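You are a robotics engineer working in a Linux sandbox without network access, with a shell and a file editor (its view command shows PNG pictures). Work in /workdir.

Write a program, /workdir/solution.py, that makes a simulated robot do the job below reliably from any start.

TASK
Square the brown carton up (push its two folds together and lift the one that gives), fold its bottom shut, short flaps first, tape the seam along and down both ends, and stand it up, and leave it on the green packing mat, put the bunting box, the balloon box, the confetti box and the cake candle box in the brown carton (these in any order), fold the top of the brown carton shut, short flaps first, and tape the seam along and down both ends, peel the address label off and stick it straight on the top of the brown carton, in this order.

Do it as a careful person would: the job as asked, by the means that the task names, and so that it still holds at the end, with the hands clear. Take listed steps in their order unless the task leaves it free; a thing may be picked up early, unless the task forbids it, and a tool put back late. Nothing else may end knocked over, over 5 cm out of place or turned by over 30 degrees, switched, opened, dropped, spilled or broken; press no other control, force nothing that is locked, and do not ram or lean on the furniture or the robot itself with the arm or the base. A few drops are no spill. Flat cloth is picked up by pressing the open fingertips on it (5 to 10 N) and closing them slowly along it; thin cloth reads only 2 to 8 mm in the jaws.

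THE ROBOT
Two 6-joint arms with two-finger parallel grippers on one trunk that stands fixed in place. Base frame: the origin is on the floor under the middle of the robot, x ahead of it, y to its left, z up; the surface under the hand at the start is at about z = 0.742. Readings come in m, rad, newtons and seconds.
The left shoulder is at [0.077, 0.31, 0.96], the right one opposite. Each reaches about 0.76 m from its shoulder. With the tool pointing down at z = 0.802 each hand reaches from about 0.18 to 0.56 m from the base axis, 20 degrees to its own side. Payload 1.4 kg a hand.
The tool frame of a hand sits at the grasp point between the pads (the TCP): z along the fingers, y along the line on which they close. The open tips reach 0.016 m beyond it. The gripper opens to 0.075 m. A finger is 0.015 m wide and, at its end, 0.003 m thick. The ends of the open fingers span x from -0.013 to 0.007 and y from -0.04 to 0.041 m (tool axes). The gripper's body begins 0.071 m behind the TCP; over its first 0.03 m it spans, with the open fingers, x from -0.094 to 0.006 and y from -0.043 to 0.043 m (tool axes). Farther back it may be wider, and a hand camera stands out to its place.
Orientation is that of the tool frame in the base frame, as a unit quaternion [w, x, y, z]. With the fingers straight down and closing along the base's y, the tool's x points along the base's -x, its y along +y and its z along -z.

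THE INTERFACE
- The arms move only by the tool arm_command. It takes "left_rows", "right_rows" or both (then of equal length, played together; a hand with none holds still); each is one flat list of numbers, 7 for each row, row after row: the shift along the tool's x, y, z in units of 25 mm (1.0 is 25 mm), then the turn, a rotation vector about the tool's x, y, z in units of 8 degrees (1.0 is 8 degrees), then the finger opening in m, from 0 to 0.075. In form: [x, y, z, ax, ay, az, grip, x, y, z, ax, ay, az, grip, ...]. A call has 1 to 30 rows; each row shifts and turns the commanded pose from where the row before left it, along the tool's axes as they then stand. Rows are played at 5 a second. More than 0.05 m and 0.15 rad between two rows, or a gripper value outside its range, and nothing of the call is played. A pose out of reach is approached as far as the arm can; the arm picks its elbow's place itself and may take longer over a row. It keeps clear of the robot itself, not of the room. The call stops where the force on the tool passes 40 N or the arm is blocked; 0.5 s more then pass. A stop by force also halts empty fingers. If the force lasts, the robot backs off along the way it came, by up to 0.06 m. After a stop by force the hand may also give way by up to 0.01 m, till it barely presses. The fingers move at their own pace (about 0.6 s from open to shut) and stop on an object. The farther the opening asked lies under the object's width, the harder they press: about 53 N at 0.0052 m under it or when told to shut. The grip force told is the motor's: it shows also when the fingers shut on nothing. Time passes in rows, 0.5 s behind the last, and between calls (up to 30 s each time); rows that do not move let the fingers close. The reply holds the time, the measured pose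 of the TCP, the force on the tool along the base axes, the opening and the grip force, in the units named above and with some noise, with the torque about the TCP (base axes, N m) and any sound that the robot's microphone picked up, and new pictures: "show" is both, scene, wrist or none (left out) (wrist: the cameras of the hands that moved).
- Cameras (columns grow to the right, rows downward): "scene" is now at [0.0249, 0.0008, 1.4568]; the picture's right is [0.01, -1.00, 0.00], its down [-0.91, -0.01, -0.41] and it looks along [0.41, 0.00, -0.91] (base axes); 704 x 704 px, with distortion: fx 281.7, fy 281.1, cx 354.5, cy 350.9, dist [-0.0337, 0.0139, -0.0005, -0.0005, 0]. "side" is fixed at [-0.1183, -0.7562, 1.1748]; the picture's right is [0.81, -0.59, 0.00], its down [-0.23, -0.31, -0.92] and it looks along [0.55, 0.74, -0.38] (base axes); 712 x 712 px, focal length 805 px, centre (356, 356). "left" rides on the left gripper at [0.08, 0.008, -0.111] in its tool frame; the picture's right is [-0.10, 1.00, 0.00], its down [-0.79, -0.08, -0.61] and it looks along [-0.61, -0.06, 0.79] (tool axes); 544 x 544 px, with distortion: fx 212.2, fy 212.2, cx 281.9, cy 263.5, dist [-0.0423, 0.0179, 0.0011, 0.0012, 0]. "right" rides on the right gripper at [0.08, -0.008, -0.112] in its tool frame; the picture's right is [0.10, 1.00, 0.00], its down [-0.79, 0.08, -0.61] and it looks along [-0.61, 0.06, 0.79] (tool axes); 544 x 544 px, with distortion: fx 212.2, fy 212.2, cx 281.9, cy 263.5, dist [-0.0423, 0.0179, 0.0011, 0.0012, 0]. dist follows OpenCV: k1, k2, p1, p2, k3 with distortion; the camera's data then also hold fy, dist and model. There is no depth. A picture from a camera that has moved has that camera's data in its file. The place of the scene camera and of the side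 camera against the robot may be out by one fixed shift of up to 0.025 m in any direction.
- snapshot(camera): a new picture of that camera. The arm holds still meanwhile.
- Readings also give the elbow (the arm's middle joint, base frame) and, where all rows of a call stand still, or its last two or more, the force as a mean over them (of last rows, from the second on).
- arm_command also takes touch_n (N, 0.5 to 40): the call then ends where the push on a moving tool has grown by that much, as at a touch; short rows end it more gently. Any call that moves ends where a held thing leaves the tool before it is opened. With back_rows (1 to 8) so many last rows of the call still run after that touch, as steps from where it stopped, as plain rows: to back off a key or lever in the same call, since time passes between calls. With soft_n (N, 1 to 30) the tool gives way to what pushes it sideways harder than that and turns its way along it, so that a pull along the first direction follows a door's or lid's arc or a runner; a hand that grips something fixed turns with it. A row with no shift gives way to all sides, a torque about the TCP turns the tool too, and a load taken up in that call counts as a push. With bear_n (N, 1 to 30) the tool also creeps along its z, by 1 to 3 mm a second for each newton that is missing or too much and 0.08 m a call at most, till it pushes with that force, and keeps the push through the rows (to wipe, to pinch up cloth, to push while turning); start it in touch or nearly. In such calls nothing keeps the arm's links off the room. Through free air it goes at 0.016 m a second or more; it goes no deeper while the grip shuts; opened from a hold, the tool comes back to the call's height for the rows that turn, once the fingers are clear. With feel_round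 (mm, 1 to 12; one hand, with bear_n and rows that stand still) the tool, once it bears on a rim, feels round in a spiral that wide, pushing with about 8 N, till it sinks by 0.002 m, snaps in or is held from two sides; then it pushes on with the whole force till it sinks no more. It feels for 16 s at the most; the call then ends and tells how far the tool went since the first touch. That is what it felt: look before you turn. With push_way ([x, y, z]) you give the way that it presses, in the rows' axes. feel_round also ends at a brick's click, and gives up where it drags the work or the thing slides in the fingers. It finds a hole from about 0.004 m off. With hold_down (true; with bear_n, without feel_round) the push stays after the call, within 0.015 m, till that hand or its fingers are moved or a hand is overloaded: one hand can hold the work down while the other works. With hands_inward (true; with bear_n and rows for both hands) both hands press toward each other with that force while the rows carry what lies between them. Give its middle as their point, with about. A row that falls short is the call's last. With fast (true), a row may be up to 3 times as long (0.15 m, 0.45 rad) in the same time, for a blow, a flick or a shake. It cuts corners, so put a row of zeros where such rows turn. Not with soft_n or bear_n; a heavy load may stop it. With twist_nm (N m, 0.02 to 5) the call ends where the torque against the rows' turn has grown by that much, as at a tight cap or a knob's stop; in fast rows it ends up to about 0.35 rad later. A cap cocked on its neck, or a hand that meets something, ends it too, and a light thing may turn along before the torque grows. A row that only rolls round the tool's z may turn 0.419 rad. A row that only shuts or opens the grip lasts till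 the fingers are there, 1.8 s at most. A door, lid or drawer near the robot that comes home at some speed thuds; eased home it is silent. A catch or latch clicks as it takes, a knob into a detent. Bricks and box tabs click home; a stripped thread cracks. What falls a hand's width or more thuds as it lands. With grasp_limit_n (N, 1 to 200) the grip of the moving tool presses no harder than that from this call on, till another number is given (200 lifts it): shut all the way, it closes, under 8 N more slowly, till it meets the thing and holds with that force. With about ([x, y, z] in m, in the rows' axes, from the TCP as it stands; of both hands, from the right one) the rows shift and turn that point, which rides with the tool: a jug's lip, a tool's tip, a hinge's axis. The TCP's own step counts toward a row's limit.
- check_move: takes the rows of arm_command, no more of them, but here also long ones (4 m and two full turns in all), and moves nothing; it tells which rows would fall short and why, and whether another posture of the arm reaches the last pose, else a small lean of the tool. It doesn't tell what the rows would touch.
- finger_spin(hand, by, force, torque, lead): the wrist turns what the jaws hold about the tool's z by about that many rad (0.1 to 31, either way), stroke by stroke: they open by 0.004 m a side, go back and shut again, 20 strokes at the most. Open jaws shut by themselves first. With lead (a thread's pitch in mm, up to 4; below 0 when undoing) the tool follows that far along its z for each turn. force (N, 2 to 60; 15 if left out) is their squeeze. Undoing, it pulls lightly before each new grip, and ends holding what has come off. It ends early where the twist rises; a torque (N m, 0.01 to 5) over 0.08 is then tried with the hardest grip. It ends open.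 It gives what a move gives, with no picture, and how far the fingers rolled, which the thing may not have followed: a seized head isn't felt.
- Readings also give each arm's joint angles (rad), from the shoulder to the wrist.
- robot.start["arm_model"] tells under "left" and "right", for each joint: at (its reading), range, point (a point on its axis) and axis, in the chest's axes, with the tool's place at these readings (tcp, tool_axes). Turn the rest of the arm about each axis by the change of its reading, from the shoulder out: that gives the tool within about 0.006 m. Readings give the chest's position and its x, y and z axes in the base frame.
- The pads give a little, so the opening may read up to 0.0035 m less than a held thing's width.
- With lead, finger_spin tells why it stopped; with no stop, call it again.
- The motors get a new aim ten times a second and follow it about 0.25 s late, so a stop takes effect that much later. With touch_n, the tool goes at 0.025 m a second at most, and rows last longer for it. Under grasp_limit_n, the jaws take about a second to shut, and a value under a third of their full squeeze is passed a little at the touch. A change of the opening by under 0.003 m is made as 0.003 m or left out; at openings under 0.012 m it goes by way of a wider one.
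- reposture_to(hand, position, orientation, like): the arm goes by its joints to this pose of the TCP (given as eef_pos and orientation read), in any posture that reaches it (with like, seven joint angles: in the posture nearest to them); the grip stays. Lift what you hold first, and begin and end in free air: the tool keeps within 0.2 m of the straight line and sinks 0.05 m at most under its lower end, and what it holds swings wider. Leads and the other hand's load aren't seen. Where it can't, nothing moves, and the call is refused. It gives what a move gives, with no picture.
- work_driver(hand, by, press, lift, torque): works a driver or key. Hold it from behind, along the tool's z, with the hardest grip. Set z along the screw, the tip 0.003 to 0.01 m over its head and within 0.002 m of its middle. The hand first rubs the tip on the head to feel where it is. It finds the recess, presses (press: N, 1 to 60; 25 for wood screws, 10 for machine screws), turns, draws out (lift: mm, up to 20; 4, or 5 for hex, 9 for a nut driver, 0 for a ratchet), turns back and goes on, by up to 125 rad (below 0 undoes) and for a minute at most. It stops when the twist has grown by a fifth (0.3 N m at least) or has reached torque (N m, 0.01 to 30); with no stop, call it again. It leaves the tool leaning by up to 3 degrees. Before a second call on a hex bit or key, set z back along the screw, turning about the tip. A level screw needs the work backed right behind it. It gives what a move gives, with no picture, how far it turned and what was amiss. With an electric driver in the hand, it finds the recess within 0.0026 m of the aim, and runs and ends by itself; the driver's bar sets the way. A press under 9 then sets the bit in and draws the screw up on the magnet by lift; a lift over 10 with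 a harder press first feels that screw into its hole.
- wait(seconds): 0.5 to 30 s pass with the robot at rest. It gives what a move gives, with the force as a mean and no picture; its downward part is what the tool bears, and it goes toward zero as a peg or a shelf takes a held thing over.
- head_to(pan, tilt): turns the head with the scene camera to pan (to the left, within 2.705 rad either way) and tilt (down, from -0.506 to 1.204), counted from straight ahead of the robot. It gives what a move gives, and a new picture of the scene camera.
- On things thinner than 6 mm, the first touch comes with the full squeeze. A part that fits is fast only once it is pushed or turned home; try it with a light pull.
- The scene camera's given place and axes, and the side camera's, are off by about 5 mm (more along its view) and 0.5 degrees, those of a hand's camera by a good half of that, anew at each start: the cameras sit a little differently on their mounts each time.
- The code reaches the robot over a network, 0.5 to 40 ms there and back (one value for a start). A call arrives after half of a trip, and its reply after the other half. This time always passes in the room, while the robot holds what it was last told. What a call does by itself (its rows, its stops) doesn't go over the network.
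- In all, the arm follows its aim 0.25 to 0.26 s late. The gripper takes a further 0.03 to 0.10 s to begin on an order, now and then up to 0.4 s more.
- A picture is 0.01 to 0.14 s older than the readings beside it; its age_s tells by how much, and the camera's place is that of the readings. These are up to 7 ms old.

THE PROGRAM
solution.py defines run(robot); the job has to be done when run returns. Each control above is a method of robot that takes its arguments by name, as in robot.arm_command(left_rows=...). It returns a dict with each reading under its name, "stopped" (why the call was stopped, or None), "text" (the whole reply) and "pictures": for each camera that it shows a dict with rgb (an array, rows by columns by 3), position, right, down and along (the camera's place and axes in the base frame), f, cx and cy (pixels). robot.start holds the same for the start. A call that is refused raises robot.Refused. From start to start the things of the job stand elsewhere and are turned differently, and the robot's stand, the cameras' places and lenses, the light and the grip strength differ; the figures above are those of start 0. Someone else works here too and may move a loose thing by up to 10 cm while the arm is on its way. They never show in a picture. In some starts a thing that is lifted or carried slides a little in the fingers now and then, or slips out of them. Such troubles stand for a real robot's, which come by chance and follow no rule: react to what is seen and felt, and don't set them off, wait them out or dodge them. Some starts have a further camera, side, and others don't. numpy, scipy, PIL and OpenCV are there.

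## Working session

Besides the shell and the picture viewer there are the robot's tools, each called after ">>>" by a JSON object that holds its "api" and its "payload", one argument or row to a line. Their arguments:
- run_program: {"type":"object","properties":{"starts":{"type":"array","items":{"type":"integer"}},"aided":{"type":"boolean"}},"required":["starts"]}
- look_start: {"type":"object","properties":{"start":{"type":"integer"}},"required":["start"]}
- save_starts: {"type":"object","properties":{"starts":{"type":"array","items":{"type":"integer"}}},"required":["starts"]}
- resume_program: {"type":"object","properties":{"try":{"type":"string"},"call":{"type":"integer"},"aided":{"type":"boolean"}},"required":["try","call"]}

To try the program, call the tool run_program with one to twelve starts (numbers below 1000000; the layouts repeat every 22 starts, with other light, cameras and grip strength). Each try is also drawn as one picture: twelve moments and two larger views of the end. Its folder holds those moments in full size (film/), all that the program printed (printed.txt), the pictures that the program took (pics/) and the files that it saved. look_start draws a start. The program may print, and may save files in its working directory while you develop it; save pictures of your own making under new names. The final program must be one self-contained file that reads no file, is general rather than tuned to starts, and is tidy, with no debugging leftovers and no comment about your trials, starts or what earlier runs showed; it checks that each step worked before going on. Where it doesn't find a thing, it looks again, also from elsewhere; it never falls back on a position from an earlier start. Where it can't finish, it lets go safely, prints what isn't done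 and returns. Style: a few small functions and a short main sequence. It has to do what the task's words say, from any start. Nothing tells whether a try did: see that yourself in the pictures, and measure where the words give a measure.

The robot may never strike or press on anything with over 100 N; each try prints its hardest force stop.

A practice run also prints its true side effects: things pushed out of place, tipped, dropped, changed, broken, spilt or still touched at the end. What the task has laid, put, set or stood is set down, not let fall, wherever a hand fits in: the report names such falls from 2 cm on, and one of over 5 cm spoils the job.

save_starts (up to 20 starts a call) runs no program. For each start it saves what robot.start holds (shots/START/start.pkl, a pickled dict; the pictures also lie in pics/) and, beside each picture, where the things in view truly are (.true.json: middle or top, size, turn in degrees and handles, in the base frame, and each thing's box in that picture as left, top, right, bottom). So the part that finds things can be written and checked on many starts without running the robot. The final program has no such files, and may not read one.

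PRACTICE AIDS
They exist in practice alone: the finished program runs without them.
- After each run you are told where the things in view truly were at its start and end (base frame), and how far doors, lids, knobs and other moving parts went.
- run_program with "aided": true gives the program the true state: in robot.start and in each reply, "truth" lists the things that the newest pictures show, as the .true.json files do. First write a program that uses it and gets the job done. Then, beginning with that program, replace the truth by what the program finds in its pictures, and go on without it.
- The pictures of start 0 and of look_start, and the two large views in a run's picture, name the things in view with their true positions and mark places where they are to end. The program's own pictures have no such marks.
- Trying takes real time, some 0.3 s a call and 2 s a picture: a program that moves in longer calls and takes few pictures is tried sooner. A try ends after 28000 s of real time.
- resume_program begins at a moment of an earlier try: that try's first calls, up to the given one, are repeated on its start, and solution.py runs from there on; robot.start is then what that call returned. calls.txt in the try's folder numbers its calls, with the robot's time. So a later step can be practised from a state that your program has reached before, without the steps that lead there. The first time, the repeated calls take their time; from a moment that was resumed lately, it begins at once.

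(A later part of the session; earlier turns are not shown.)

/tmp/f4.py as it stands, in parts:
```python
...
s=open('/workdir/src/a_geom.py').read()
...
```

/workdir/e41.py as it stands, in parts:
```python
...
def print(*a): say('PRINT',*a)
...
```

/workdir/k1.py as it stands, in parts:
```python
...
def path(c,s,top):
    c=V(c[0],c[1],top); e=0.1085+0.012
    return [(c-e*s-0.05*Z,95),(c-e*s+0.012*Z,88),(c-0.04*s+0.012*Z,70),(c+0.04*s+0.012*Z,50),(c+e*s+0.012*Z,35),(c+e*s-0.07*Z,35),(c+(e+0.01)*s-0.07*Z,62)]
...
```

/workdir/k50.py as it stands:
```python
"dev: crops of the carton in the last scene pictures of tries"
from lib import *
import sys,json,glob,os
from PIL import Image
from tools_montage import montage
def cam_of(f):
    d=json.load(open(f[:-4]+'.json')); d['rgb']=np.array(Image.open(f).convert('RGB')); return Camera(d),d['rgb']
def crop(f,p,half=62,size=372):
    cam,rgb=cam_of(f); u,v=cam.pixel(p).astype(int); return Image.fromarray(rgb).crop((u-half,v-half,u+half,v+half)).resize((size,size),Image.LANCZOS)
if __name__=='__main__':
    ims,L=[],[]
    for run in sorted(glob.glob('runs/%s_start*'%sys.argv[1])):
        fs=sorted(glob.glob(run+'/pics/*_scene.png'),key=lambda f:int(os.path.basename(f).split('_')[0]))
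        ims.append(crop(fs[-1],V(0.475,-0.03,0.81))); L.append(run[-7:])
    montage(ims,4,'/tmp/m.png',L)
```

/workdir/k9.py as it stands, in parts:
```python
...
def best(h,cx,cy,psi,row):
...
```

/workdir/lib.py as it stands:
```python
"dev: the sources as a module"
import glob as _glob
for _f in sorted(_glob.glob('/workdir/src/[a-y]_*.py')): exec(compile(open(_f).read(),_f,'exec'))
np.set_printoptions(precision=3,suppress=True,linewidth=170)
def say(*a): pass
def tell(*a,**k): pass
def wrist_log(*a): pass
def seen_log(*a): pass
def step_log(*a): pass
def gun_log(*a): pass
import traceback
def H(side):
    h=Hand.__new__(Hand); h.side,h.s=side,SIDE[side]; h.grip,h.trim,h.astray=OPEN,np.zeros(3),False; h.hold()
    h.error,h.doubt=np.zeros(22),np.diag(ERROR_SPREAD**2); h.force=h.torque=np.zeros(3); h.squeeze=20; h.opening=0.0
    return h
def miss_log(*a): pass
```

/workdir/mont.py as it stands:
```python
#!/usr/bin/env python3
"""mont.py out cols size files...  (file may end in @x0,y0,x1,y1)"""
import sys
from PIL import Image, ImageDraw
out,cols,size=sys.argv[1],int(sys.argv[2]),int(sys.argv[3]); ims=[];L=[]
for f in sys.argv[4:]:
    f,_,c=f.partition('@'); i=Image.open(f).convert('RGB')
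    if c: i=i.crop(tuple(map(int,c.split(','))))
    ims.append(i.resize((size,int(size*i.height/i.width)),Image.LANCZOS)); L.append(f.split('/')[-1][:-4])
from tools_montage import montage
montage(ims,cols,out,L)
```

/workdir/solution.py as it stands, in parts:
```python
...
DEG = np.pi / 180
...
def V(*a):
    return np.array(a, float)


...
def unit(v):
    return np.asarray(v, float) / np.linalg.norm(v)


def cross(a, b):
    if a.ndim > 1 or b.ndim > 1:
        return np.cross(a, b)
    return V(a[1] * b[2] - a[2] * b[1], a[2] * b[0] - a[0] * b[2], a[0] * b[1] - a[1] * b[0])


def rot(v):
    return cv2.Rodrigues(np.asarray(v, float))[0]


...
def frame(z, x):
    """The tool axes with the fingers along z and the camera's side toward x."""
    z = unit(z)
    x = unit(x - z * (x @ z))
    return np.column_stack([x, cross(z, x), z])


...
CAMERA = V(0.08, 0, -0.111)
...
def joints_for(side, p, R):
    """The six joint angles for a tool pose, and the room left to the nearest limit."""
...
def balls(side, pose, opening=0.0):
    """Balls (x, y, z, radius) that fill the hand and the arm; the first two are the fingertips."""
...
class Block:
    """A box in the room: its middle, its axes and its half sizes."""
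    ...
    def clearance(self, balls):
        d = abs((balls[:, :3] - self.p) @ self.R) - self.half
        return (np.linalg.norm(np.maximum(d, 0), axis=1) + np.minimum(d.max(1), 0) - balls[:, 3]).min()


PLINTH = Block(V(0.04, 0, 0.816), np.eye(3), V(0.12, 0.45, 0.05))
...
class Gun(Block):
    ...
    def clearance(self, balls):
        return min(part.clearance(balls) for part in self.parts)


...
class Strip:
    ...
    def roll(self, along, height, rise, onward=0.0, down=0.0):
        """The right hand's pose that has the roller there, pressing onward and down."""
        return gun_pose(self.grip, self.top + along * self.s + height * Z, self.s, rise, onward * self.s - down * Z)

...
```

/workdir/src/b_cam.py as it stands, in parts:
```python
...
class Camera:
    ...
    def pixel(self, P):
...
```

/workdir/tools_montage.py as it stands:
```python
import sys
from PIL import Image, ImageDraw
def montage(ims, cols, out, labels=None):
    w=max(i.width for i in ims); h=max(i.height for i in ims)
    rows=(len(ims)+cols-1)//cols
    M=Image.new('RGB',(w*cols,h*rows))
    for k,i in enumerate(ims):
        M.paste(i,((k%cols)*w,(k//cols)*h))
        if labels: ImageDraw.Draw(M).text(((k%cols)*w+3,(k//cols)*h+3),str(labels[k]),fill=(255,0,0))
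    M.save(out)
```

View /tmp/m.png

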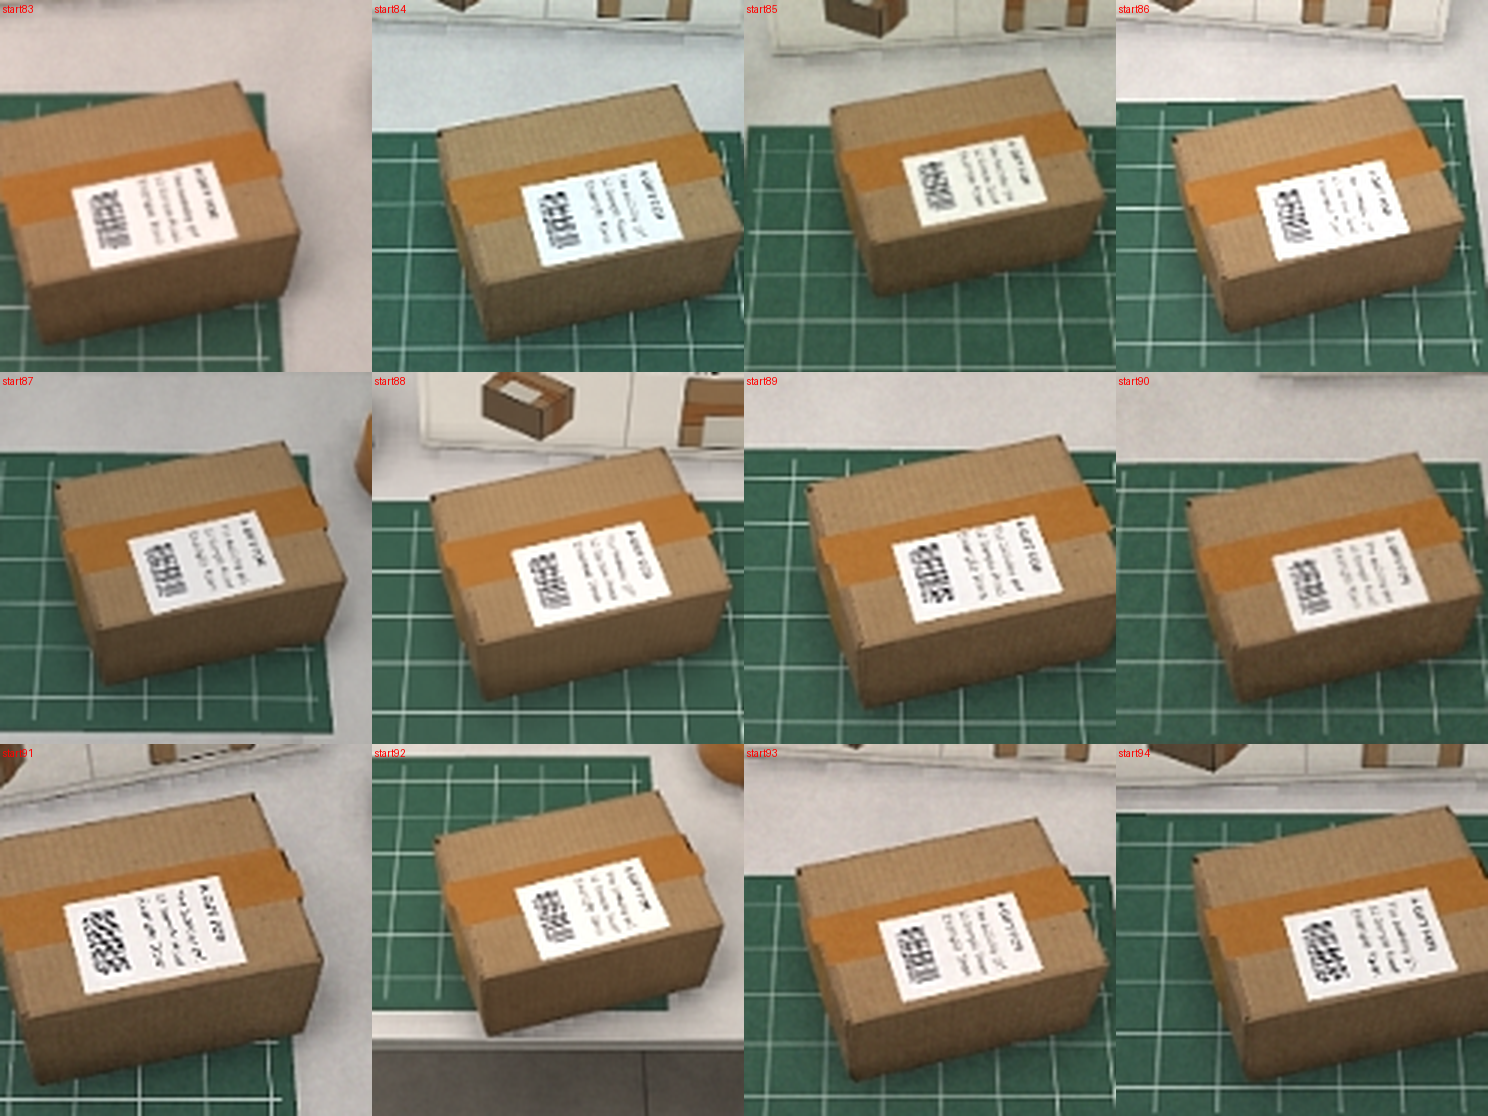

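View /tmp/m2.png

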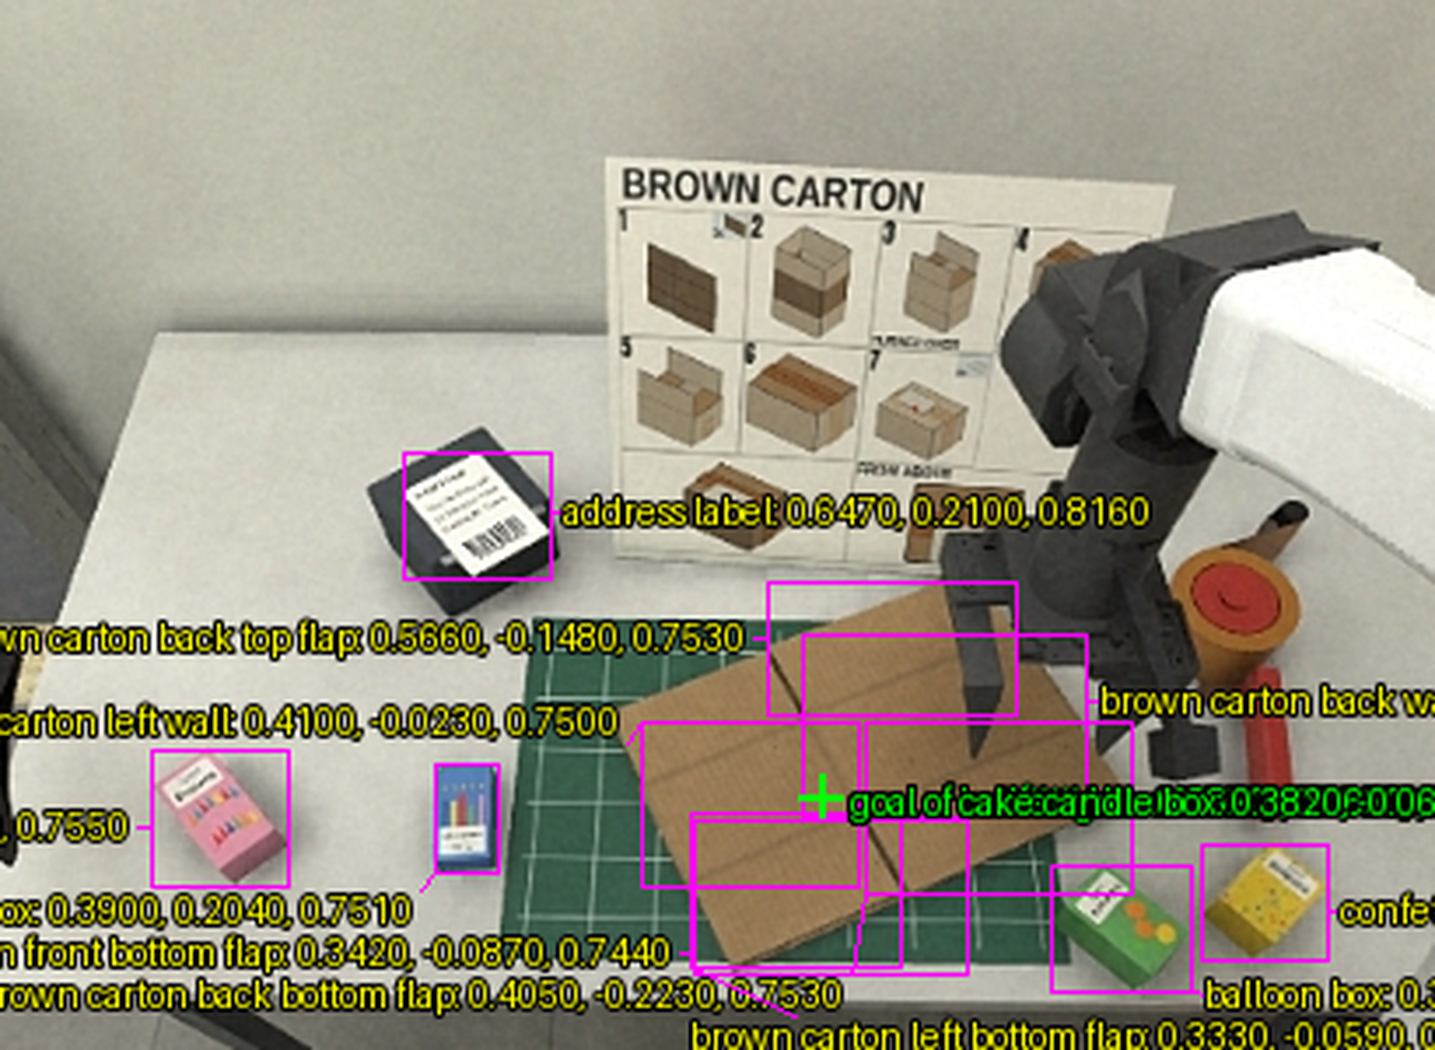

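```bash
cd /workdir && cat > k51.py <<'E'
"dev: the carton's ends in the last hand pictures of tries"
from k50 import *
def rect(f,centre,right,up,w=0.11,h=0.075,S=1500):
    cam,rgb=cam_of(f); a,b=np.meshgrid(np.arange(-w,w,1/S),np.arange(h,-h,-1/S)); P=centre+a[...,None]*right+b[...,None]*up
    uv=cam.pixel(P).astype(np.float32); return Image.fromarray(cv2.remap(rgb,uv[...,0],uv[...,1],cv2.INTER_CUBIC))
if __name__=='__main__':
    ims,L=[],[]
    for run in sorted(glob.glob('runs/%s_start*'%sys.argv[1])):
        for side in sys.argv[2].split(','):
            fs=sorted(glob.glob(run+'/pics/*_%s.png'%side),key=lambda f:int(os.path.basename(f).split('_')[0]))
            for k in map(int,sys.argv[3].split(',')):
                ims.append(Image.open(fs[k]).convert('RGB').resize((372,372),Image.LANCZOS)); L.append(run[-7:]+' '+os.path.basename(fs[k]))
    montage(ims,4,'/tmp/m.png',L)
E
ls runs/112_start84/pics/*png | xargs -n1 basename | sort -n | tr '\n' ' '; python3 k51.py 112 right -1
```

```text
000_left.png 000_right.png 000_scene.png 000_side.png 002_scene.png 004_left.png 007_left.png 009_left.png 012_left.png 014_left.png 017_left.png 021_right.png 023_right.png 025_right.png 028_right.png 030_right.png 033_scene.png 037_right.png 051_scene.png 055_scene.png 068_scene.png 071_scene.png 080_scene.png 083_scene.png 092_scene.png 106_scene.png 108_scene.png 116_scene.png 128_scene.png 131_right.png 144_scene.png 146_scene.png 155_scene.png 157_scene.png 176_scene.png 178_scene.png 185_scene.png 187_scene.png 207_scene.png 209_scene.png 216_scene.png 218_scene.png 235_scene.png 244_scene.png 248_right.png 251_right.png 256_right.png 289_scene.png 290_scene.png 295_scene.png 303_scene.png 305_scene.png 312_scene.png 314_scene.png 327_scene.png 331_left.png 339_scene.png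 345_scene.png 349_left.png 357_scene.png 363_scene.png 366_right.png 372_scene.png 378_scene.png 382_right.png 391_scene.png 397_scene.png 399_scene.png 406_scene.png 408_scene.png 428_scene.png 430_scene.png 448_scene.png 450_scene.png 464_scene.png 472_scene.png 477_right.png 480_right.png 487_right.png 518_scene.png 519_scene.png 520_scene.png 544_scene.png 545_scene.png 549_right.png 562_scene.png 
```

View /tmp/m.png

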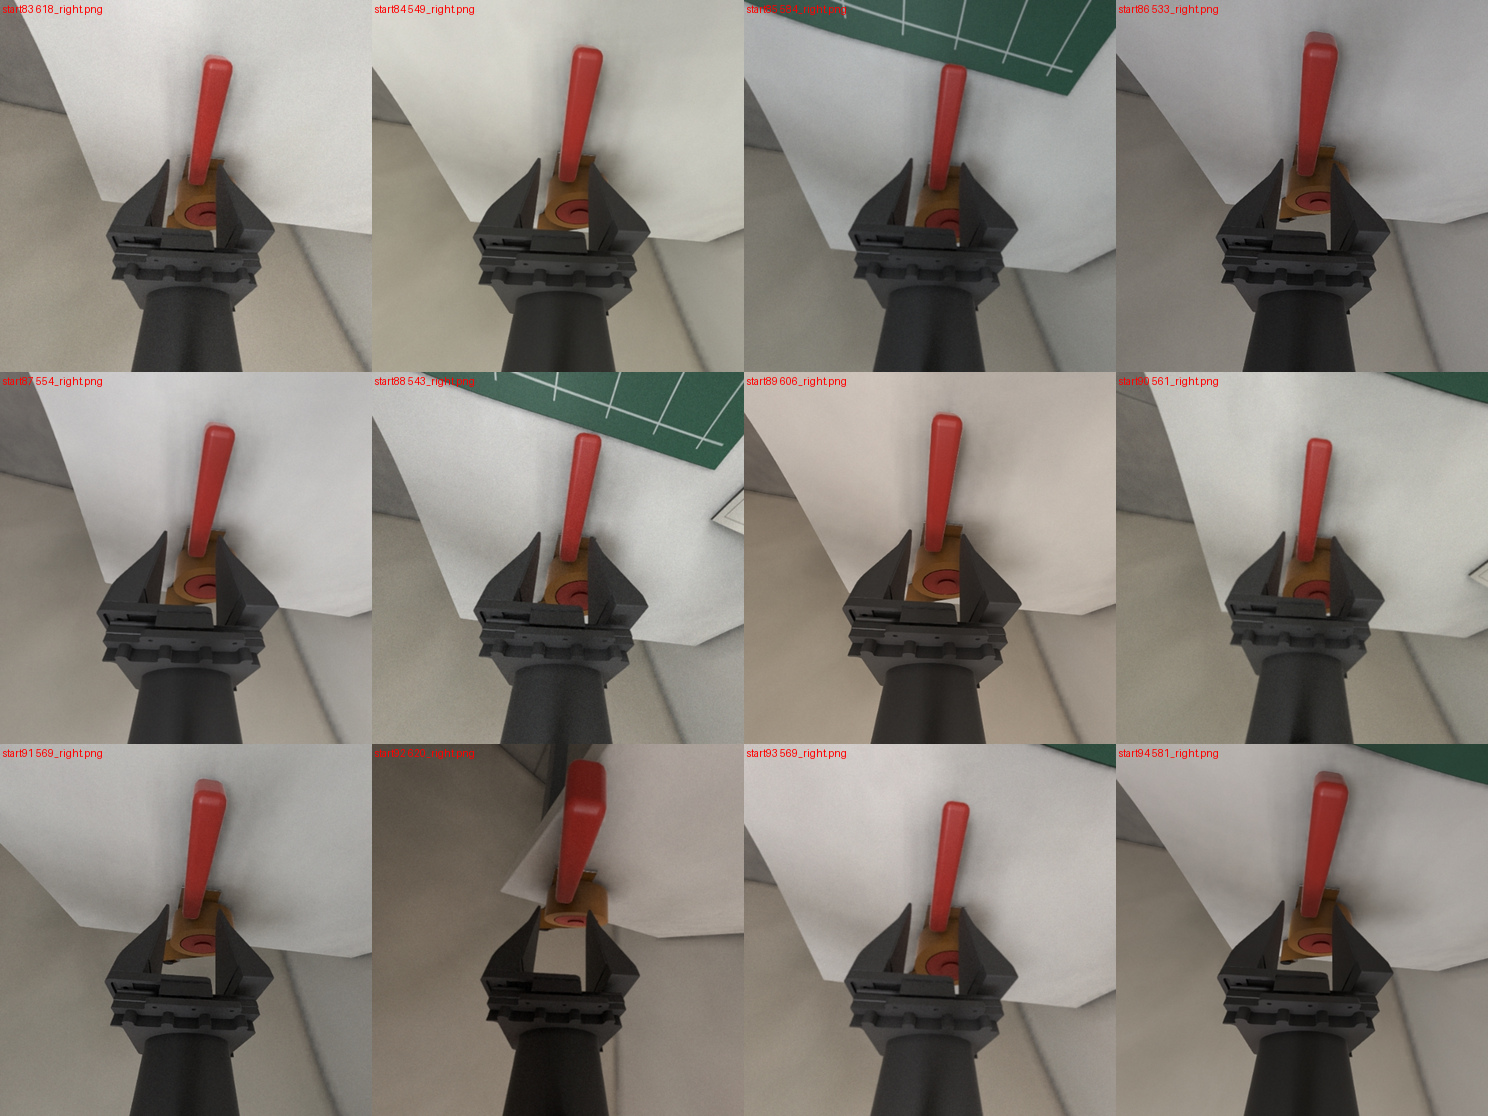

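```bash
cd /workdir && python3 - <<'E'
from lib import *
out={}
for side,target,ats in (('right',V(0.497,-0.135,0.795),[V(x,-0.38,z) for x in (0.42,0.46,0.5) for z in (0.92,0.95)]),('left',V(0.44,0.075,0.795),[V(x,0.32,z) for x in (0.36,0.4) for z in (0.92,0.95)])):
    h=H(side); best=[]
    for at in ats:
        d=unit(target-at); e=unit(np.cross(d,V(0.3,0.2,1)))
        for a in np.arange(0,360,15)*DEG:
            R=frame(d,rot(d*a)@e)@rot(Y*8*DEG); pose=(at-R@CAMERA,R,0.075); b=balls(side,pose[:2],0.075)
            c=Block(V(0.47,-0.03,0.795),rot(15*DEG*Z),V(0.1,0.15,0.055))
            best.append((min(joints_for(side,*pose[:2])[1]*0.1,PLINTH.clearance(b),(b[:,2]-b[:,3]).min()-0.82,c.clearance(b)),pose,at))
    m,pose,at=max(best,key=lambda x:x[0]); print(side,m,at,pose[0])
    out[side]=(pose[0].round(3).tolist(),np.roll(Rotation.from_matrix(pose[1]).as_quat(),1).round(4).tolist())
open('probe_ends.py','w').write('''POSES=%r
def run(robot):
    for side,(p,q) in POSES.items():
        robot.reposture_to(hand=side,position=p,orientation=q)
        robot.wait(seconds=0.5)
        robot.snapshot(camera=side)
'''%out)
E
cat probe_ends.py; cp probe_ends.py solution.py; for s in 83 84 85 86 87 88 89 90 91 92 93 94; do echo $s $(tail -1 runs/112_start$s/calls.txt); done
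```

```text
right 0.06599122860634547 [ 0.42 -0.38  0.95] [ 0.459 -0.249  0.942]
left 0.07593228008698759 [0.36 0.32 0.95] [0.379 0.185 0.938]
POSES={'right': ([0.459, -0.249, 0.942], [0.3527, -0.5475, 0.7181, 0.2454]), 'left': ([0.379, 0.185, 0.938], [0.4031, 0.6477, 0.6253, -0.164])}
def run(robot):
    for side,(p,q) in POSES.items():
        robot.reposture_to(hand=side,position=p,orientation=q)
        robot.wait(seconds=0.5)
        robot.snapshot(camera=side)
83 591 1423.8 s snapshot
84 525 1192.2 s snapshot
85 560 1317.7 s snapshot
86 508 1152.4 s snapshot
87 527 1211.1 s snapshot
88 516 1196.1 s snapshot
89 580 1283.8 s snapshot
90 533 1234.2 s snapshot
91 543 1249.3 s snapshot
92 593 1343.8 s snapshot
93 544 1253.7 s snapshot
94 556 1270.4 s snapshot
```

>>> {"api": "resume_program", "payload": {
  "try": "112_start94",
  "call": 556
}}

```text
start 94: the program ran to its end; ended at 1275 s after 6 calls; force stops 0; side effects: none; picture: runs/113_start94/film.png
truly, at the start (base frame, m): brown carton middle [0.409, -0.059, 0.744], turned -82.0 degrees; green packing mat top [0.485, -0.05, 0.742], turned -90.0 degrees; bunting box middle [0.441, 0.351, 0.755], turned -131.0 degrees; brown carton inside top [0.365, -0.065, 0.82], turned -82.0 degrees; balloon box middle [0.422, -0.376, 0.758], turned -89.0 degrees; confetti box middle [0.402, -0.509, 0.757], turned 64.0 degrees; cake candle box middle [0.455, 0.225, 0.751], turned 33.0 degrees; address label middle [0.56, 0.289, 0.816], turned -100.0 degrees; brown carton front bottom flap middle [0.321, -0.07, 0.744], turned to 0.0 degrees (shut 90.0, open 0.0); brown carton left bottom flap middle [0.321, -0.04, 0.75], turned to 0.0 degrees (shut 90.0, open 0.0); brown carton back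 bottom flap middle [0.341, -0.219, 0.753], turned to 0.0 degrees (shut 90.0, open 0.0); brown carton left wall middle [0.405, -0.029, 0.75], turned to 2.0 degrees (shut 90.0, open 0.0); brown carton back wall middle [0.429, -0.207, 0.753], turned to 178.0 degrees (shut 90.0, open 0.0); brown carton left top flap middle [0.489, -0.018, 0.75], turned to 0.0 degrees (shut 90.0, open 0.0); brown carton front top flap middle [0.497, -0.047, 0.744], turned to 0.0 degrees (shut 90.0, open 0.0); brown carton back top flap middle [0.517, -0.196, 0.753], turned to 0.0 degrees (shut 90.0, open 0.0)
truly, at the end (base frame, m): brown carton middle [0.537, -0.035, 0.794], turned -76.0 degrees; green packing mat top [0.485, -0.05, 0.742], turned -90.0 degrees; bunting box middle [0.448, -0.111, 0.764], turned -165.0 degrees; brown carton inside top [0.462, -0.054, 0.75], turned -76.0 degrees; balloon box middle [0.488, -0.002, 0.767], turned 13.0 degrees; confetti box middle [0.424, -0.013, 0.767], turned -168.0 degrees; cake candle box middle [0.518, -0.097, 0.76], turned 17.0 degrees; address label middle [0.43, -0.067, 0.847], turned -166.0 degrees; brown carton right top flap middle [0.478, -0.124, 0.841], turned to 90.0 degrees (shut 90.0, open 0.0); brown carton right wall middle [0.489, -0.16, 0.794], turned to 87.4 degrees (shut 90.0, open 0.0); brown carton left wall middle [0.437, 0.047, 0.794], turned to 87.4 degrees (shut 90.0, open 0.0); brown carton back top flap middle [0.427, -0.069, 0.845], turned to 90.3 degrees (shut 90.0, open 0.0); brown carton left top flap middle [0.448, 0.01, 0.841], turned to 90.0 degrees (shut 90.0, open 0.0); brown carton front top flap middle [0.5, -0.044, 0.845], turned to 90.2 degrees (shut 90.0, open 0.0); brown carton back wall middle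 [0.39, -0.079, 0.794], turned to 92.6 degrees (shut 90.0, open 0.0); brown carton left bottom flap middle [0.448, 0.01, 0.747], turned to 89.7 degrees (shut 90.0, open 0.0)
truly, parts that move: brown carton front bottom flap turns from 90 (shut) to 0 (open) degrees: 0 at the start, -1.5 to 90.3 on the way, 90 at the end; brown carton left bottom flap turns from 90 (shut) to 0 (open) degrees: 0 at the start, 0 to 131.2 on the way, 89.7 at the end; brown carton back bottom flap turns from 90 (shut) to 0 (open) degrees: 0 at the start, -70.1 to 90.3 on the way, 90 at the end; brown carton left wall turns from 90 (shut) to 0 (open) degrees: 2 at the start, 2 to 135 on the way, 87.4 at the end; brown carton back wall turns from 90 (shut) to 0 (open) degrees: 178 at the start, 45 to 178 on the way, 92.6 at the end; brown carton left top flap turns from 90 (shut) to 0 (open) degrees: 0 at the start, 0 to 130.1 on the way, 90 at the end; brown carton front top flap turns from 90 (shut) to 0 (open) degrees: 0 at the start, -39.3 to 90.3 on the way, 90.2 at the end; brown carton back top flap turns from 90 (shut) to 0 (open) degrees: 0 at the start, -32.6 to 90.3 on the way, 90.3 at the end
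```

```bash
cd /workdir; ls runs/113_start94/pics; head -3 solution.py | cut -c1-100; ./mont.py /tmp/m.png 2 700 $(ls runs/113_start94/pics/*_right.png | tail -1) $(ls runs/113_start94/pics/*_left.png | tail -1)
```

```text
615_scene.json
615_scene.png
618_right.json
618_right.png
621_left.json
621_left.png
POSES={'right': ([0.459, -0.249, 0.942], [0.3527, -0.5475, 0.7181, 0.2454]), 'left': ([0.379, 0.185,
def run(robot):
    for side,(p,q) in POSES.items():
```

View /tmp/m.png

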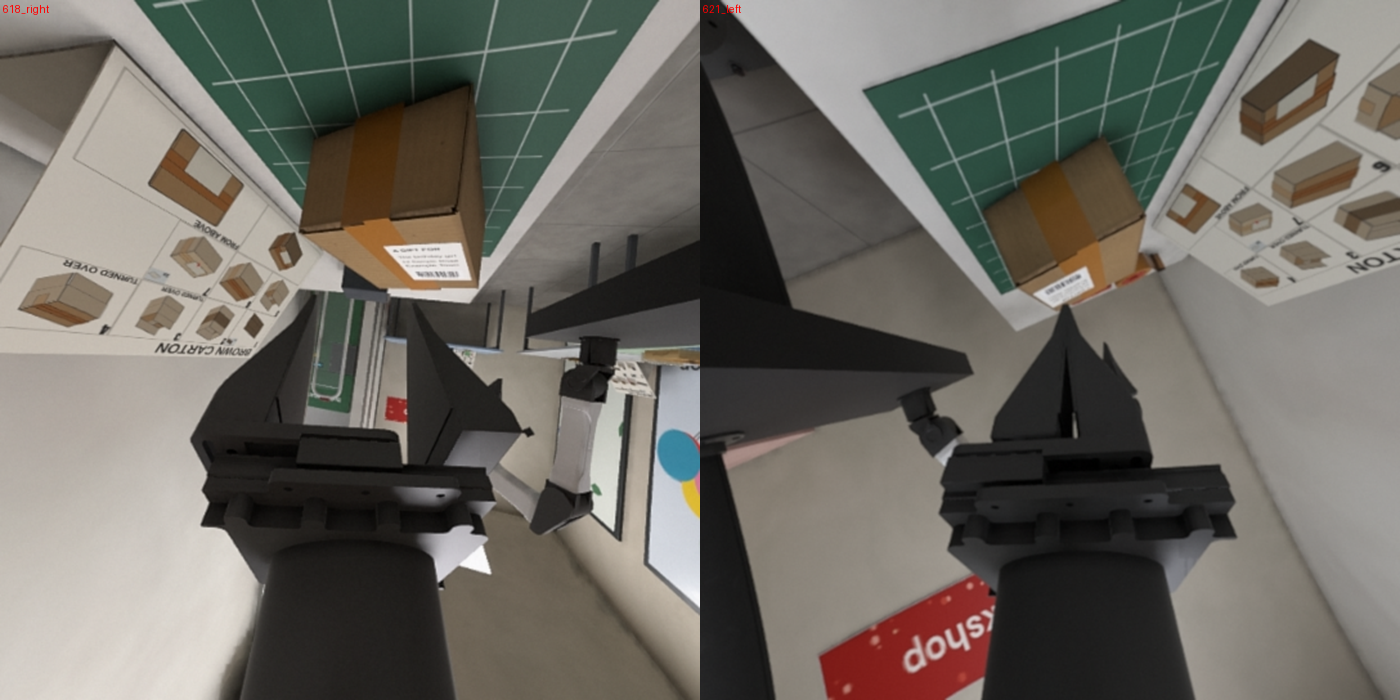

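>>> {"api": "resume_program", "payload": {
  "try": "112_start93",
  "call": 544
}}

```text
start 93: the program ran to its end; ended at 1259 s after 6 calls; force stops 0; side effects: none; picture: runs/114_start93/film.png
truly, at the start (base frame, m): brown carton middle [0.453, 0.031, 0.744], turned -68.0 degrees; green packing mat top [0.435, 0.0, 0.742], turned -90.0 degrees; bunting box middle [0.342, 0.328, 0.755], turned 148.0 degrees; brown carton inside top [0.411, 0.015, 0.82], turned -68.0 degrees; balloon box middle [0.311, -0.254, 0.759], turned -169.0 degrees; confetti box middle [0.35, -0.379, 0.757], turned -53.0 degrees; cake candle box middle [0.639, 0.142, 0.751], turned -88.0 degrees; address label middle [0.649, 0.306, 0.816], turned -86.0 degrees; brown carton left wall middle [0.442, 0.059, 0.75], turned to 2.0 degrees (shut 90.0, open 0.0); brown carton left bottom flap middle [0.363, 0.028, 0.75], turned to 0.0 degrees (shut 90.0, open 0.0); brown carton front bottom flap middle [0.37, -0.002, 0.744], turned to 0.0 degrees (shut 90.0, open 0.0); brown carton left top flap middle [0.521, 0.09, 0.75], turned to 0.0 degrees (shut 90.0, open 0.0); brown carton back bottom flap middle [0.426, -0.141, 0.753], turned to 0.0 degrees (shut 90.0, open 0.0); brown carton front top flap middle [0.535, 0.064, 0.744], turned to 0.0 degrees (shut 90.0, open 0.0); brown carton back wall middle [0.508, -0.108, 0.753], turned to 178.0 degrees (shut 90.0, open 0.0); label feeder middle [0.675, 0.307, 0.777], turned -86.0 degrees
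truly, at the end (base frame, m): brown carton middle [0.547, -0.031, 0.794], turned -75.0 degrees; green packing mat top [0.435, 0.0, 0.742], turned -90.0 degrees; bunting box middle [0.458, -0.102, 0.764], turned 15.0 degrees; brown carton inside top [0.473, -0.051, 0.75], turned -75.0 degrees; balloon box middle [0.501, 0.001, 0.767], turned 14.0 degrees; confetti box middle [0.434, -0.004, 0.767], turned 14.0 degrees; cake candle box middle [0.525, -0.095, 0.76], turned -163.0 degrees; address label middle [0.443, -0.062, 0.847], turned -165.0 degrees; brown carton right top flap middle [0.49, -0.121, 0.841], turned to 89.9 degrees (shut 90.0, open 0.0); brown carton right wall middle [0.501, -0.158, 0.794], turned to 87.4 degrees (shut 90.0, open 0.0); brown carton back top flap middle [0.437, -0.068, 0.845], turned to 90.2 degrees (shut 90.0, open 0.0); brown carton left wall middle [0.446, 0.049, 0.794], turned to 87.4 degrees (shut 90.0, open 0.0); brown carton left top flap middle [0.457, 0.012, 0.841], turned to 89.9 degrees (shut 90.0, open 0.0); brown carton back wall middle [0.4, -0.077, 0.794], turned to 92.6 degrees (shut 90.0, open 0.0); brown carton front top flap middle [0.51, -0.041, 0.845], turned to 90.2 degrees (shut 90.0, open 0.0); red tape gun middle [0.561, -0.39, 0.769], turned 9.0 degrees
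truly, parts that move: brown carton left wall turns from 90 (shut) to 0 (open) degrees: 2 at the start, 2 to 135 on the way, 87.4 at the end; brown carton left bottom flap turns from 90 (shut) to 0 (open) degrees: 0 at the start, 0 to 131.2 on the way, 89.7 at the end; brown carton front bottom flap turns from 90 (shut) to 0 (open) degrees: 0 at the start, -1.4 to 90.3 on the way, 90 at the end; brown carton left top flap turns from 90 (shut) to 0 (open) degrees: 0 at the start, 0 to 127.8 on the way, 89.9 at the end; brown carton back bottom flap turns from 90 (shut) to 0 (open) degrees: 0 at the start, -69.3 to 90.3 on the way, 90 at the end; brown carton front top flap turns from 90 (shut) to 0 (open) degrees: 0 at the start, -37.8 to 90.3 on the way, 90.2 at the end; brown carton back wall turns from 90 (shut) to 0 (open) degrees: 178 at the start, 45 to 178 on the way, 92.6 at the end; brown carton back top flap turns from 90 (shut) to 0 (open) degrees: 0 at the start, -32.7 to 90.3 on the way, 90.2 at the end
```

>>> {"api": "resume_program", "payload": {
  "try": "112_start92",
  "call": 593
}}

```text
start 92: the program ran to its end; ended at 1348 s after 6 calls; force stops 0; side effects: none; picture: runs/115_start92/film.png
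truly, at the start (base frame, m): brown carton middle [0.532, 0.177, 0.744], turned -97.0 degrees; green packing mat top [0.585, 0.1, 0.742], turned -90.0 degrees; bunting box middle [0.55, 0.484, 0.755], turned 19.0 degrees; brown carton inside top [0.487, 0.183, 0.82], turned -97.0 degrees; balloon box middle [0.475, -0.213, 0.758], turned -8.0 degrees; confetti box middle [0.5, -0.325, 0.757], turned 167.0 degrees; cake candle box middle [0.6, 0.356, 0.751], turned -72.0 degrees; address label middle [0.778, 0.402, 0.816], turned -127.0 degrees; brown carton left bottom flap middle [0.451, 0.218, 0.75], turned to 0.0 degrees (shut 90.0, open 0.0); brown carton front bottom flap middle [0.444, 0.188, 0.744], turned to 0.0 degrees (shut 90.0, open 0.0); brown carton left wall middle [0.535, 0.207, 0.75], turned to 2.0 degrees (shut 90.0, open 0.0); brown carton back bottom flap middle [0.425, 0.04, 0.753], turned to 0.0 degrees (shut 90.0, open 0.0); brown carton right bottom flap middle [0.425, 0.009, 0.746], turned to -0.0 degrees (shut 90.0, open 0.0); brown carton left top flap middle [0.62, 0.197, 0.75], turned to 0.0 degrees (shut 90.0, open 0.0); brown carton back wall middle [0.513, 0.029, 0.753], turned to 178.0 degrees (shut 90.0, open 0.0); brown carton front top flap middle [0.62, 0.166, 0.744], turned to 0.0 degrees (shut 90.0, open 0.0)
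truly, at the end (base frame, m): brown carton middle [0.571, -0.005, 0.794], turned -75.0 degrees; green packing mat top [0.585, 0.1, 0.742], turned -90.0 degrees; bunting box middle [0.485, -0.081, 0.764], turned 13.0 degrees; brown carton inside top [0.496, -0.025, 0.75], turned -75.0 degrees; balloon box middle [0.525, 0.034, 0.767], turned -166.0 degrees; confetti box middle [0.462, 0.023, 0.767], turned -166.0 degrees; cake candle box middle [0.547, -0.073, 0.76], turned -167.0 degrees; address label middle [0.466, -0.042, 0.847], turned -162.0 degrees; brown carton right top flap middle [0.514, -0.095, 0.841], turned to 89.9 degrees (shut 90.0, open 0.0); brown carton left wall middle [0.469, 0.075, 0.794], turned to 87.5 degrees (shut 90.0, open 0.0); brown carton left top flap middle [0.481, 0.038, 0.841], turned to 89.9 degrees (shut 90.0, open 0.0); brown carton right wall middle [0.525, -0.132, 0.794], turned to 87.5 degrees (shut 90.0, open 0.0); brown carton back top flap middle [0.461, -0.042, 0.845], turned to 90.2 degrees (shut 90.0, open 0.0); brown carton back wall middle [0.424, -0.052, 0.794], turned to 92.5 degrees (shut 90.0, open 0.0); brown carton left bottom flap middle [0.481, 0.038, 0.747], turned to 89.7 degrees (shut 90.0, open 0.0); brown carton right bottom flap middle [0.514, -0.095, 0.747], turned to 89.7 degrees (shut 90.0, open 0.0)
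truly, parts that move: brown carton left bottom flap turns from 90 (shut) to 0 (open) degrees: 0 at the start, 0 to 128.3 on the way, 89.7 at the end; brown carton front bottom flap turns from 90 (shut) to 0 (open) degrees: 0 at the start, -2.6 to 90.3 on the way, 90 at the end; brown carton left wall turns from 90 (shut) to 0 (open) degrees: 2 at the start, 2 to 87.6 on the way, 87.5 at the end; brown carton back bottom flap turns from 90 (shut) to 0 (open) degrees: 0 at the start, -68.8 to 90.3 on the way, 90 at the end; brown carton right bottom flap turns from 90 (shut) to 0 (open) degrees: -0 at the start, -0.9 to 122.6 on the way, 89.7 at the end; brown carton left top flap turns from 90 (shut) to 0 (open) degrees: 0 at the start, -15.8 to 131 on the way, 89.9 at the end; brown carton back wall turns from 90 (shut) to 0 (open) degrees: 178 at the start, 45 to 178 on the way, 92.5 at the end; brown carton front top flap turns from 90 (shut) to 0 (open) degrees: 0 at the start, -38.6 to 90.3 on the way, 90.2 at the end
```

>>> {"api": "resume_program", "payload": {
  "try": "112_start91",
  "call": 543
}}

```text
start 91: the program ran to its end; ended at 1254 s after 6 calls; force stops 0; side effects: none; picture: runs/116_start91/film.png
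truly, at the start (base frame, m): brown carton middle [0.448, 0.086, 0.744], turned -63.0 degrees; green packing mat top [0.435, 0.1, 0.742], turned -90.0 degrees; bunting box middle [0.426, 0.36, 0.756], turned -153.0 degrees; brown carton inside top [0.408, 0.066, 0.82], turned -63.0 degrees; balloon box middle [0.351, -0.224, 0.758], turned 168.0 degrees; confetti box middle [0.337, -0.373, 0.757], turned -120.0 degrees; cake candle box middle [0.457, 0.517, 0.751], turned -14.0 degrees; address label middle [0.562, 0.404, 0.816], turned -77.0 degrees; brown carton left bottom flap middle [0.358, 0.075, 0.75], turned to 0.0 degrees (shut 90.0, open 0.0); brown carton front bottom flap middle [0.368, 0.046, 0.744], turned to 0.0 degrees (shut 90.0, open 0.0); brown carton back bottom flap middle [0.435, -0.088, 0.753], turned to 0.0 degrees (shut 90.0, open 0.0); brown carton left wall middle [0.434, 0.113, 0.75], turned to 2.0 degrees (shut 90.0, open 0.0); brown carton back wall middle [0.515, -0.048, 0.753], turned to 178.0 degrees (shut 90.0, open 0.0); brown carton left top flap middle [0.51, 0.151, 0.75], turned to 0.0 degrees (shut 90.0, open 0.0); brown carton front top flap middle [0.527, 0.125, 0.744], turned to 0.0 degrees (shut 90.0, open 0.0); brown carton back top flap middle [0.594, -0.009, 0.753], turned to 0.0 degrees (shut 90.0, open 0.0)
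truly, at the end (base frame, m): brown carton middle [0.543, 0.016, 0.794], turned -77.0 degrees; green packing mat top [0.435, 0.1, 0.742], turned -90.0 degrees; bunting box middle [0.454, -0.049, 0.764], turned -167.0 degrees; brown carton inside top [0.469, -0.002, 0.75], turned -77.0 degrees; balloon box middle [0.501, 0.055, 0.767], turned -166.0 degrees; confetti box middle [0.436, 0.044, 0.767], turned 14.0 degrees; cake candle box middle [0.523, -0.046, 0.76], turned -164.0 degrees; address label middle [0.439, -0.01, 0.847], turned -167.0 degrees; brown carton left top flap middle [0.455, 0.063, 0.841], turned to 89.9 degrees (shut 90.0, open 0.0); brown carton left wall middle [0.445, 0.099, 0.794], turned to 87.4 degrees (shut 90.0, open 0.0); brown carton right top flap middle [0.483, -0.072, 0.841], turned to 89.9 degrees (shut 90.0, open 0.0); brown carton right wall middle [0.493, -0.109, 0.794], turned to 87.4 degrees (shut 90.0, open 0.0); brown carton back top flap middle [0.432, -0.017, 0.845], turned to 90.2 degrees (shut 90.0, open 0.0); brown carton left bottom flap middle [0.455, 0.063, 0.747], turned to 89.7 degrees (shut 90.0, open 0.0); brown carton front top flap middle [0.506, 0.007, 0.845], turned to 90.2 degrees (shut 90.0, open 0.0); red tape gun middle [0.61, -0.282, 0.769], turned 16.0 degrees
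truly, parts that move: brown carton left bottom flap turns from 90 (shut) to 0 (open) degrees: 0 at the start, 0 to 134.1 on the way, 89.7 at the end; brown carton front bottom flap turns from 90 (shut) to 0 (open) degrees: 0 at the start, -0.5 to 90.3 on the way, 90 at the end; brown carton back bottom flap turns from 90 (shut) to 0 (open) degrees: 0 at the start, -71.3 to 90.3 on the way, 90 at the end; brown carton left wall turns from 90 (shut) to 0 (open) degrees: 2 at the start, 2 to 135 on the way, 87.4 at the end; brown carton back wall turns from 90 (shut) to 0 (open) degrees: 178 at the start, 45 to 178 on the way, 92.6 at the end; brown carton left top flap turns from 90 (shut) to 0 (open) degrees: 0 at the start, -0.1 to 130.9 on the way, 89.9 at the end; brown carton front top flap turns from 90 (shut) to 0 (open) degrees: 0 at the start, -38.1 to 90.3 on the way, 90.2 at the end; brown carton back top flap turns from 90 (shut) to 0 (open) degrees: 0 at the start, -32.6 to 90.3 on the way, 90.2 at the end
```

>>> {"api": "resume_program", "payload": {
  "try": "112_start90",
  "call": 533
}}

```text
start 90: the program ran to its end; ended at 1239 s after 6 calls; force stops 0; side effects: none; picture: runs/117_start90/film.png
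truly, at the start (base frame, m): brown carton middle [0.522, 0.045, 0.744], turned -110.0 degrees; green packing mat top [0.485, 0.0, 0.742], turned -90.0 degrees; bunting box middle [0.385, 0.276, 0.755], turned -79.0 degrees; brown carton inside top [0.48, 0.061, 0.82], turned -110.0 degrees; balloon box middle [0.341, -0.3, 0.758], turned 180.0 degrees; confetti box middle [0.34, -0.44, 0.757], turned 169.0 degrees; cake candle box middle [0.539, 0.306, 0.751], turned 71.0 degrees; address label middle [0.678, 0.318, 0.816], turned -56.0 degrees; brown carton back bottom flap middle [0.386, -0.065, 0.753], turned to 0.0 degrees (shut 90.0, open 0.0); brown carton back wall middle [0.469, -0.096, 0.753], turned to 178.0 degrees (shut 90.0, open 0.0); brown carton front bottom flap middle [0.438, 0.076, 0.744], turned to 0.0 degrees (shut 90.0, open 0.0); brown carton left bottom flap middle [0.452, 0.103, 0.75], turned to 0.0 degrees (shut 90.0, open 0.0); brown carton back top flap middle [0.553, -0.126, 0.753], turned to 0.0 degrees (shut 90.0, open 0.0); brown carton left wall middle [0.532, 0.073, 0.75], turned to 2.0 degrees (shut 90.0, open 0.0); brown carton front top flap middle [0.605, 0.014, 0.744], turned to 0.0 degrees (shut 90.0, open 0.0); brown carton left top flap middle [0.612, 0.044, 0.75], turned to 0.0 degrees (shut 90.0, open 0.0)
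truly, at the end (base frame, m): brown carton middle [0.541, -0.031, 0.794], turned -75.0 degrees; green packing mat top [0.485, 0.0, 0.742], turned -90.0 degrees; bunting box middle [0.453, -0.099, 0.764], turned -164.0 degrees; brown carton inside top [0.467, -0.051, 0.75], turned -75.0 degrees; balloon box middle [0.491, 0.013, 0.767], turned 15.0 degrees; confetti box middle [0.426, -0.004, 0.767], turned 15.0 degrees; cake candle box middle [0.523, -0.093, 0.76], turned 15.0 degrees; address label middle [0.433, -0.067, 0.847], turned -165.0 degrees; brown carton right top flap middle [0.484, -0.12, 0.841], turned to 90.0 degrees (shut 90.0, open 0.0); brown carton right wall middle [0.494, -0.157, 0.794], turned to 87.9 degrees (shut 90.0, open 0.0); brown carton left wall middle [0.44, 0.05, 0.794], turned to 87.9 degrees (shut 90.0, open 0.0); brown carton left top flap middle [0.451, 0.013, 0.841], turned to 90.0 degrees (shut 90.0, open 0.0); brown carton back top flap middle [0.431, -0.066, 0.845], turned to 90.3 degrees (shut 90.0, open 0.0); brown carton front top flap middle [0.504, -0.041, 0.845], turned to 90.2 degrees (shut 90.0, open 0.0); brown carton back wall middle [0.394, -0.075, 0.794], turned to 92.1 degrees (shut 90.0, open 0.0); red tape gun middle [0.56, -0.396, 0.769], turned 19.0 degrees
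truly, parts that move: brown carton back bottom flap turns from 90 (shut) to 0 (open) degrees: 0 at the start, -64.5 to 90.3 on the way, 90 at the end; brown carton back wall turns from 90 (shut) to 0 (open) degrees: 178 at the start, 45 to 178 on the way, 92.1 at the end; brown carton front bottom flap turns from 90 (shut) to 0 (open) degrees: 0 at the start, -3.1 to 90.3 on the way, 90 at the end; brown carton left bottom flap turns from 90 (shut) to 0 (open) degrees: 0 at the start, 0 to 130.9 on the way, 89.7 at the end; brown carton back top flap turns from 90 (shut) to 0 (open) degrees: 0 at the start, -32.8 to 90.4 on the way, 90.3 at the end; brown carton left wall turns from 90 (shut) to 0 (open) degrees: 2 at the start, 2 to 135 on the way, 87.9 at the end; brown carton front top flap turns from 90 (shut) to 0 (open) degrees: 0 at the start, -41.4 to 90.3 on the way, 90.2 at the end; brown carton left top flap turns from 90 (shut) to 0 (open) degrees: 0 at the start, -0.2 to 129.4 on the way, 90 at the end
```

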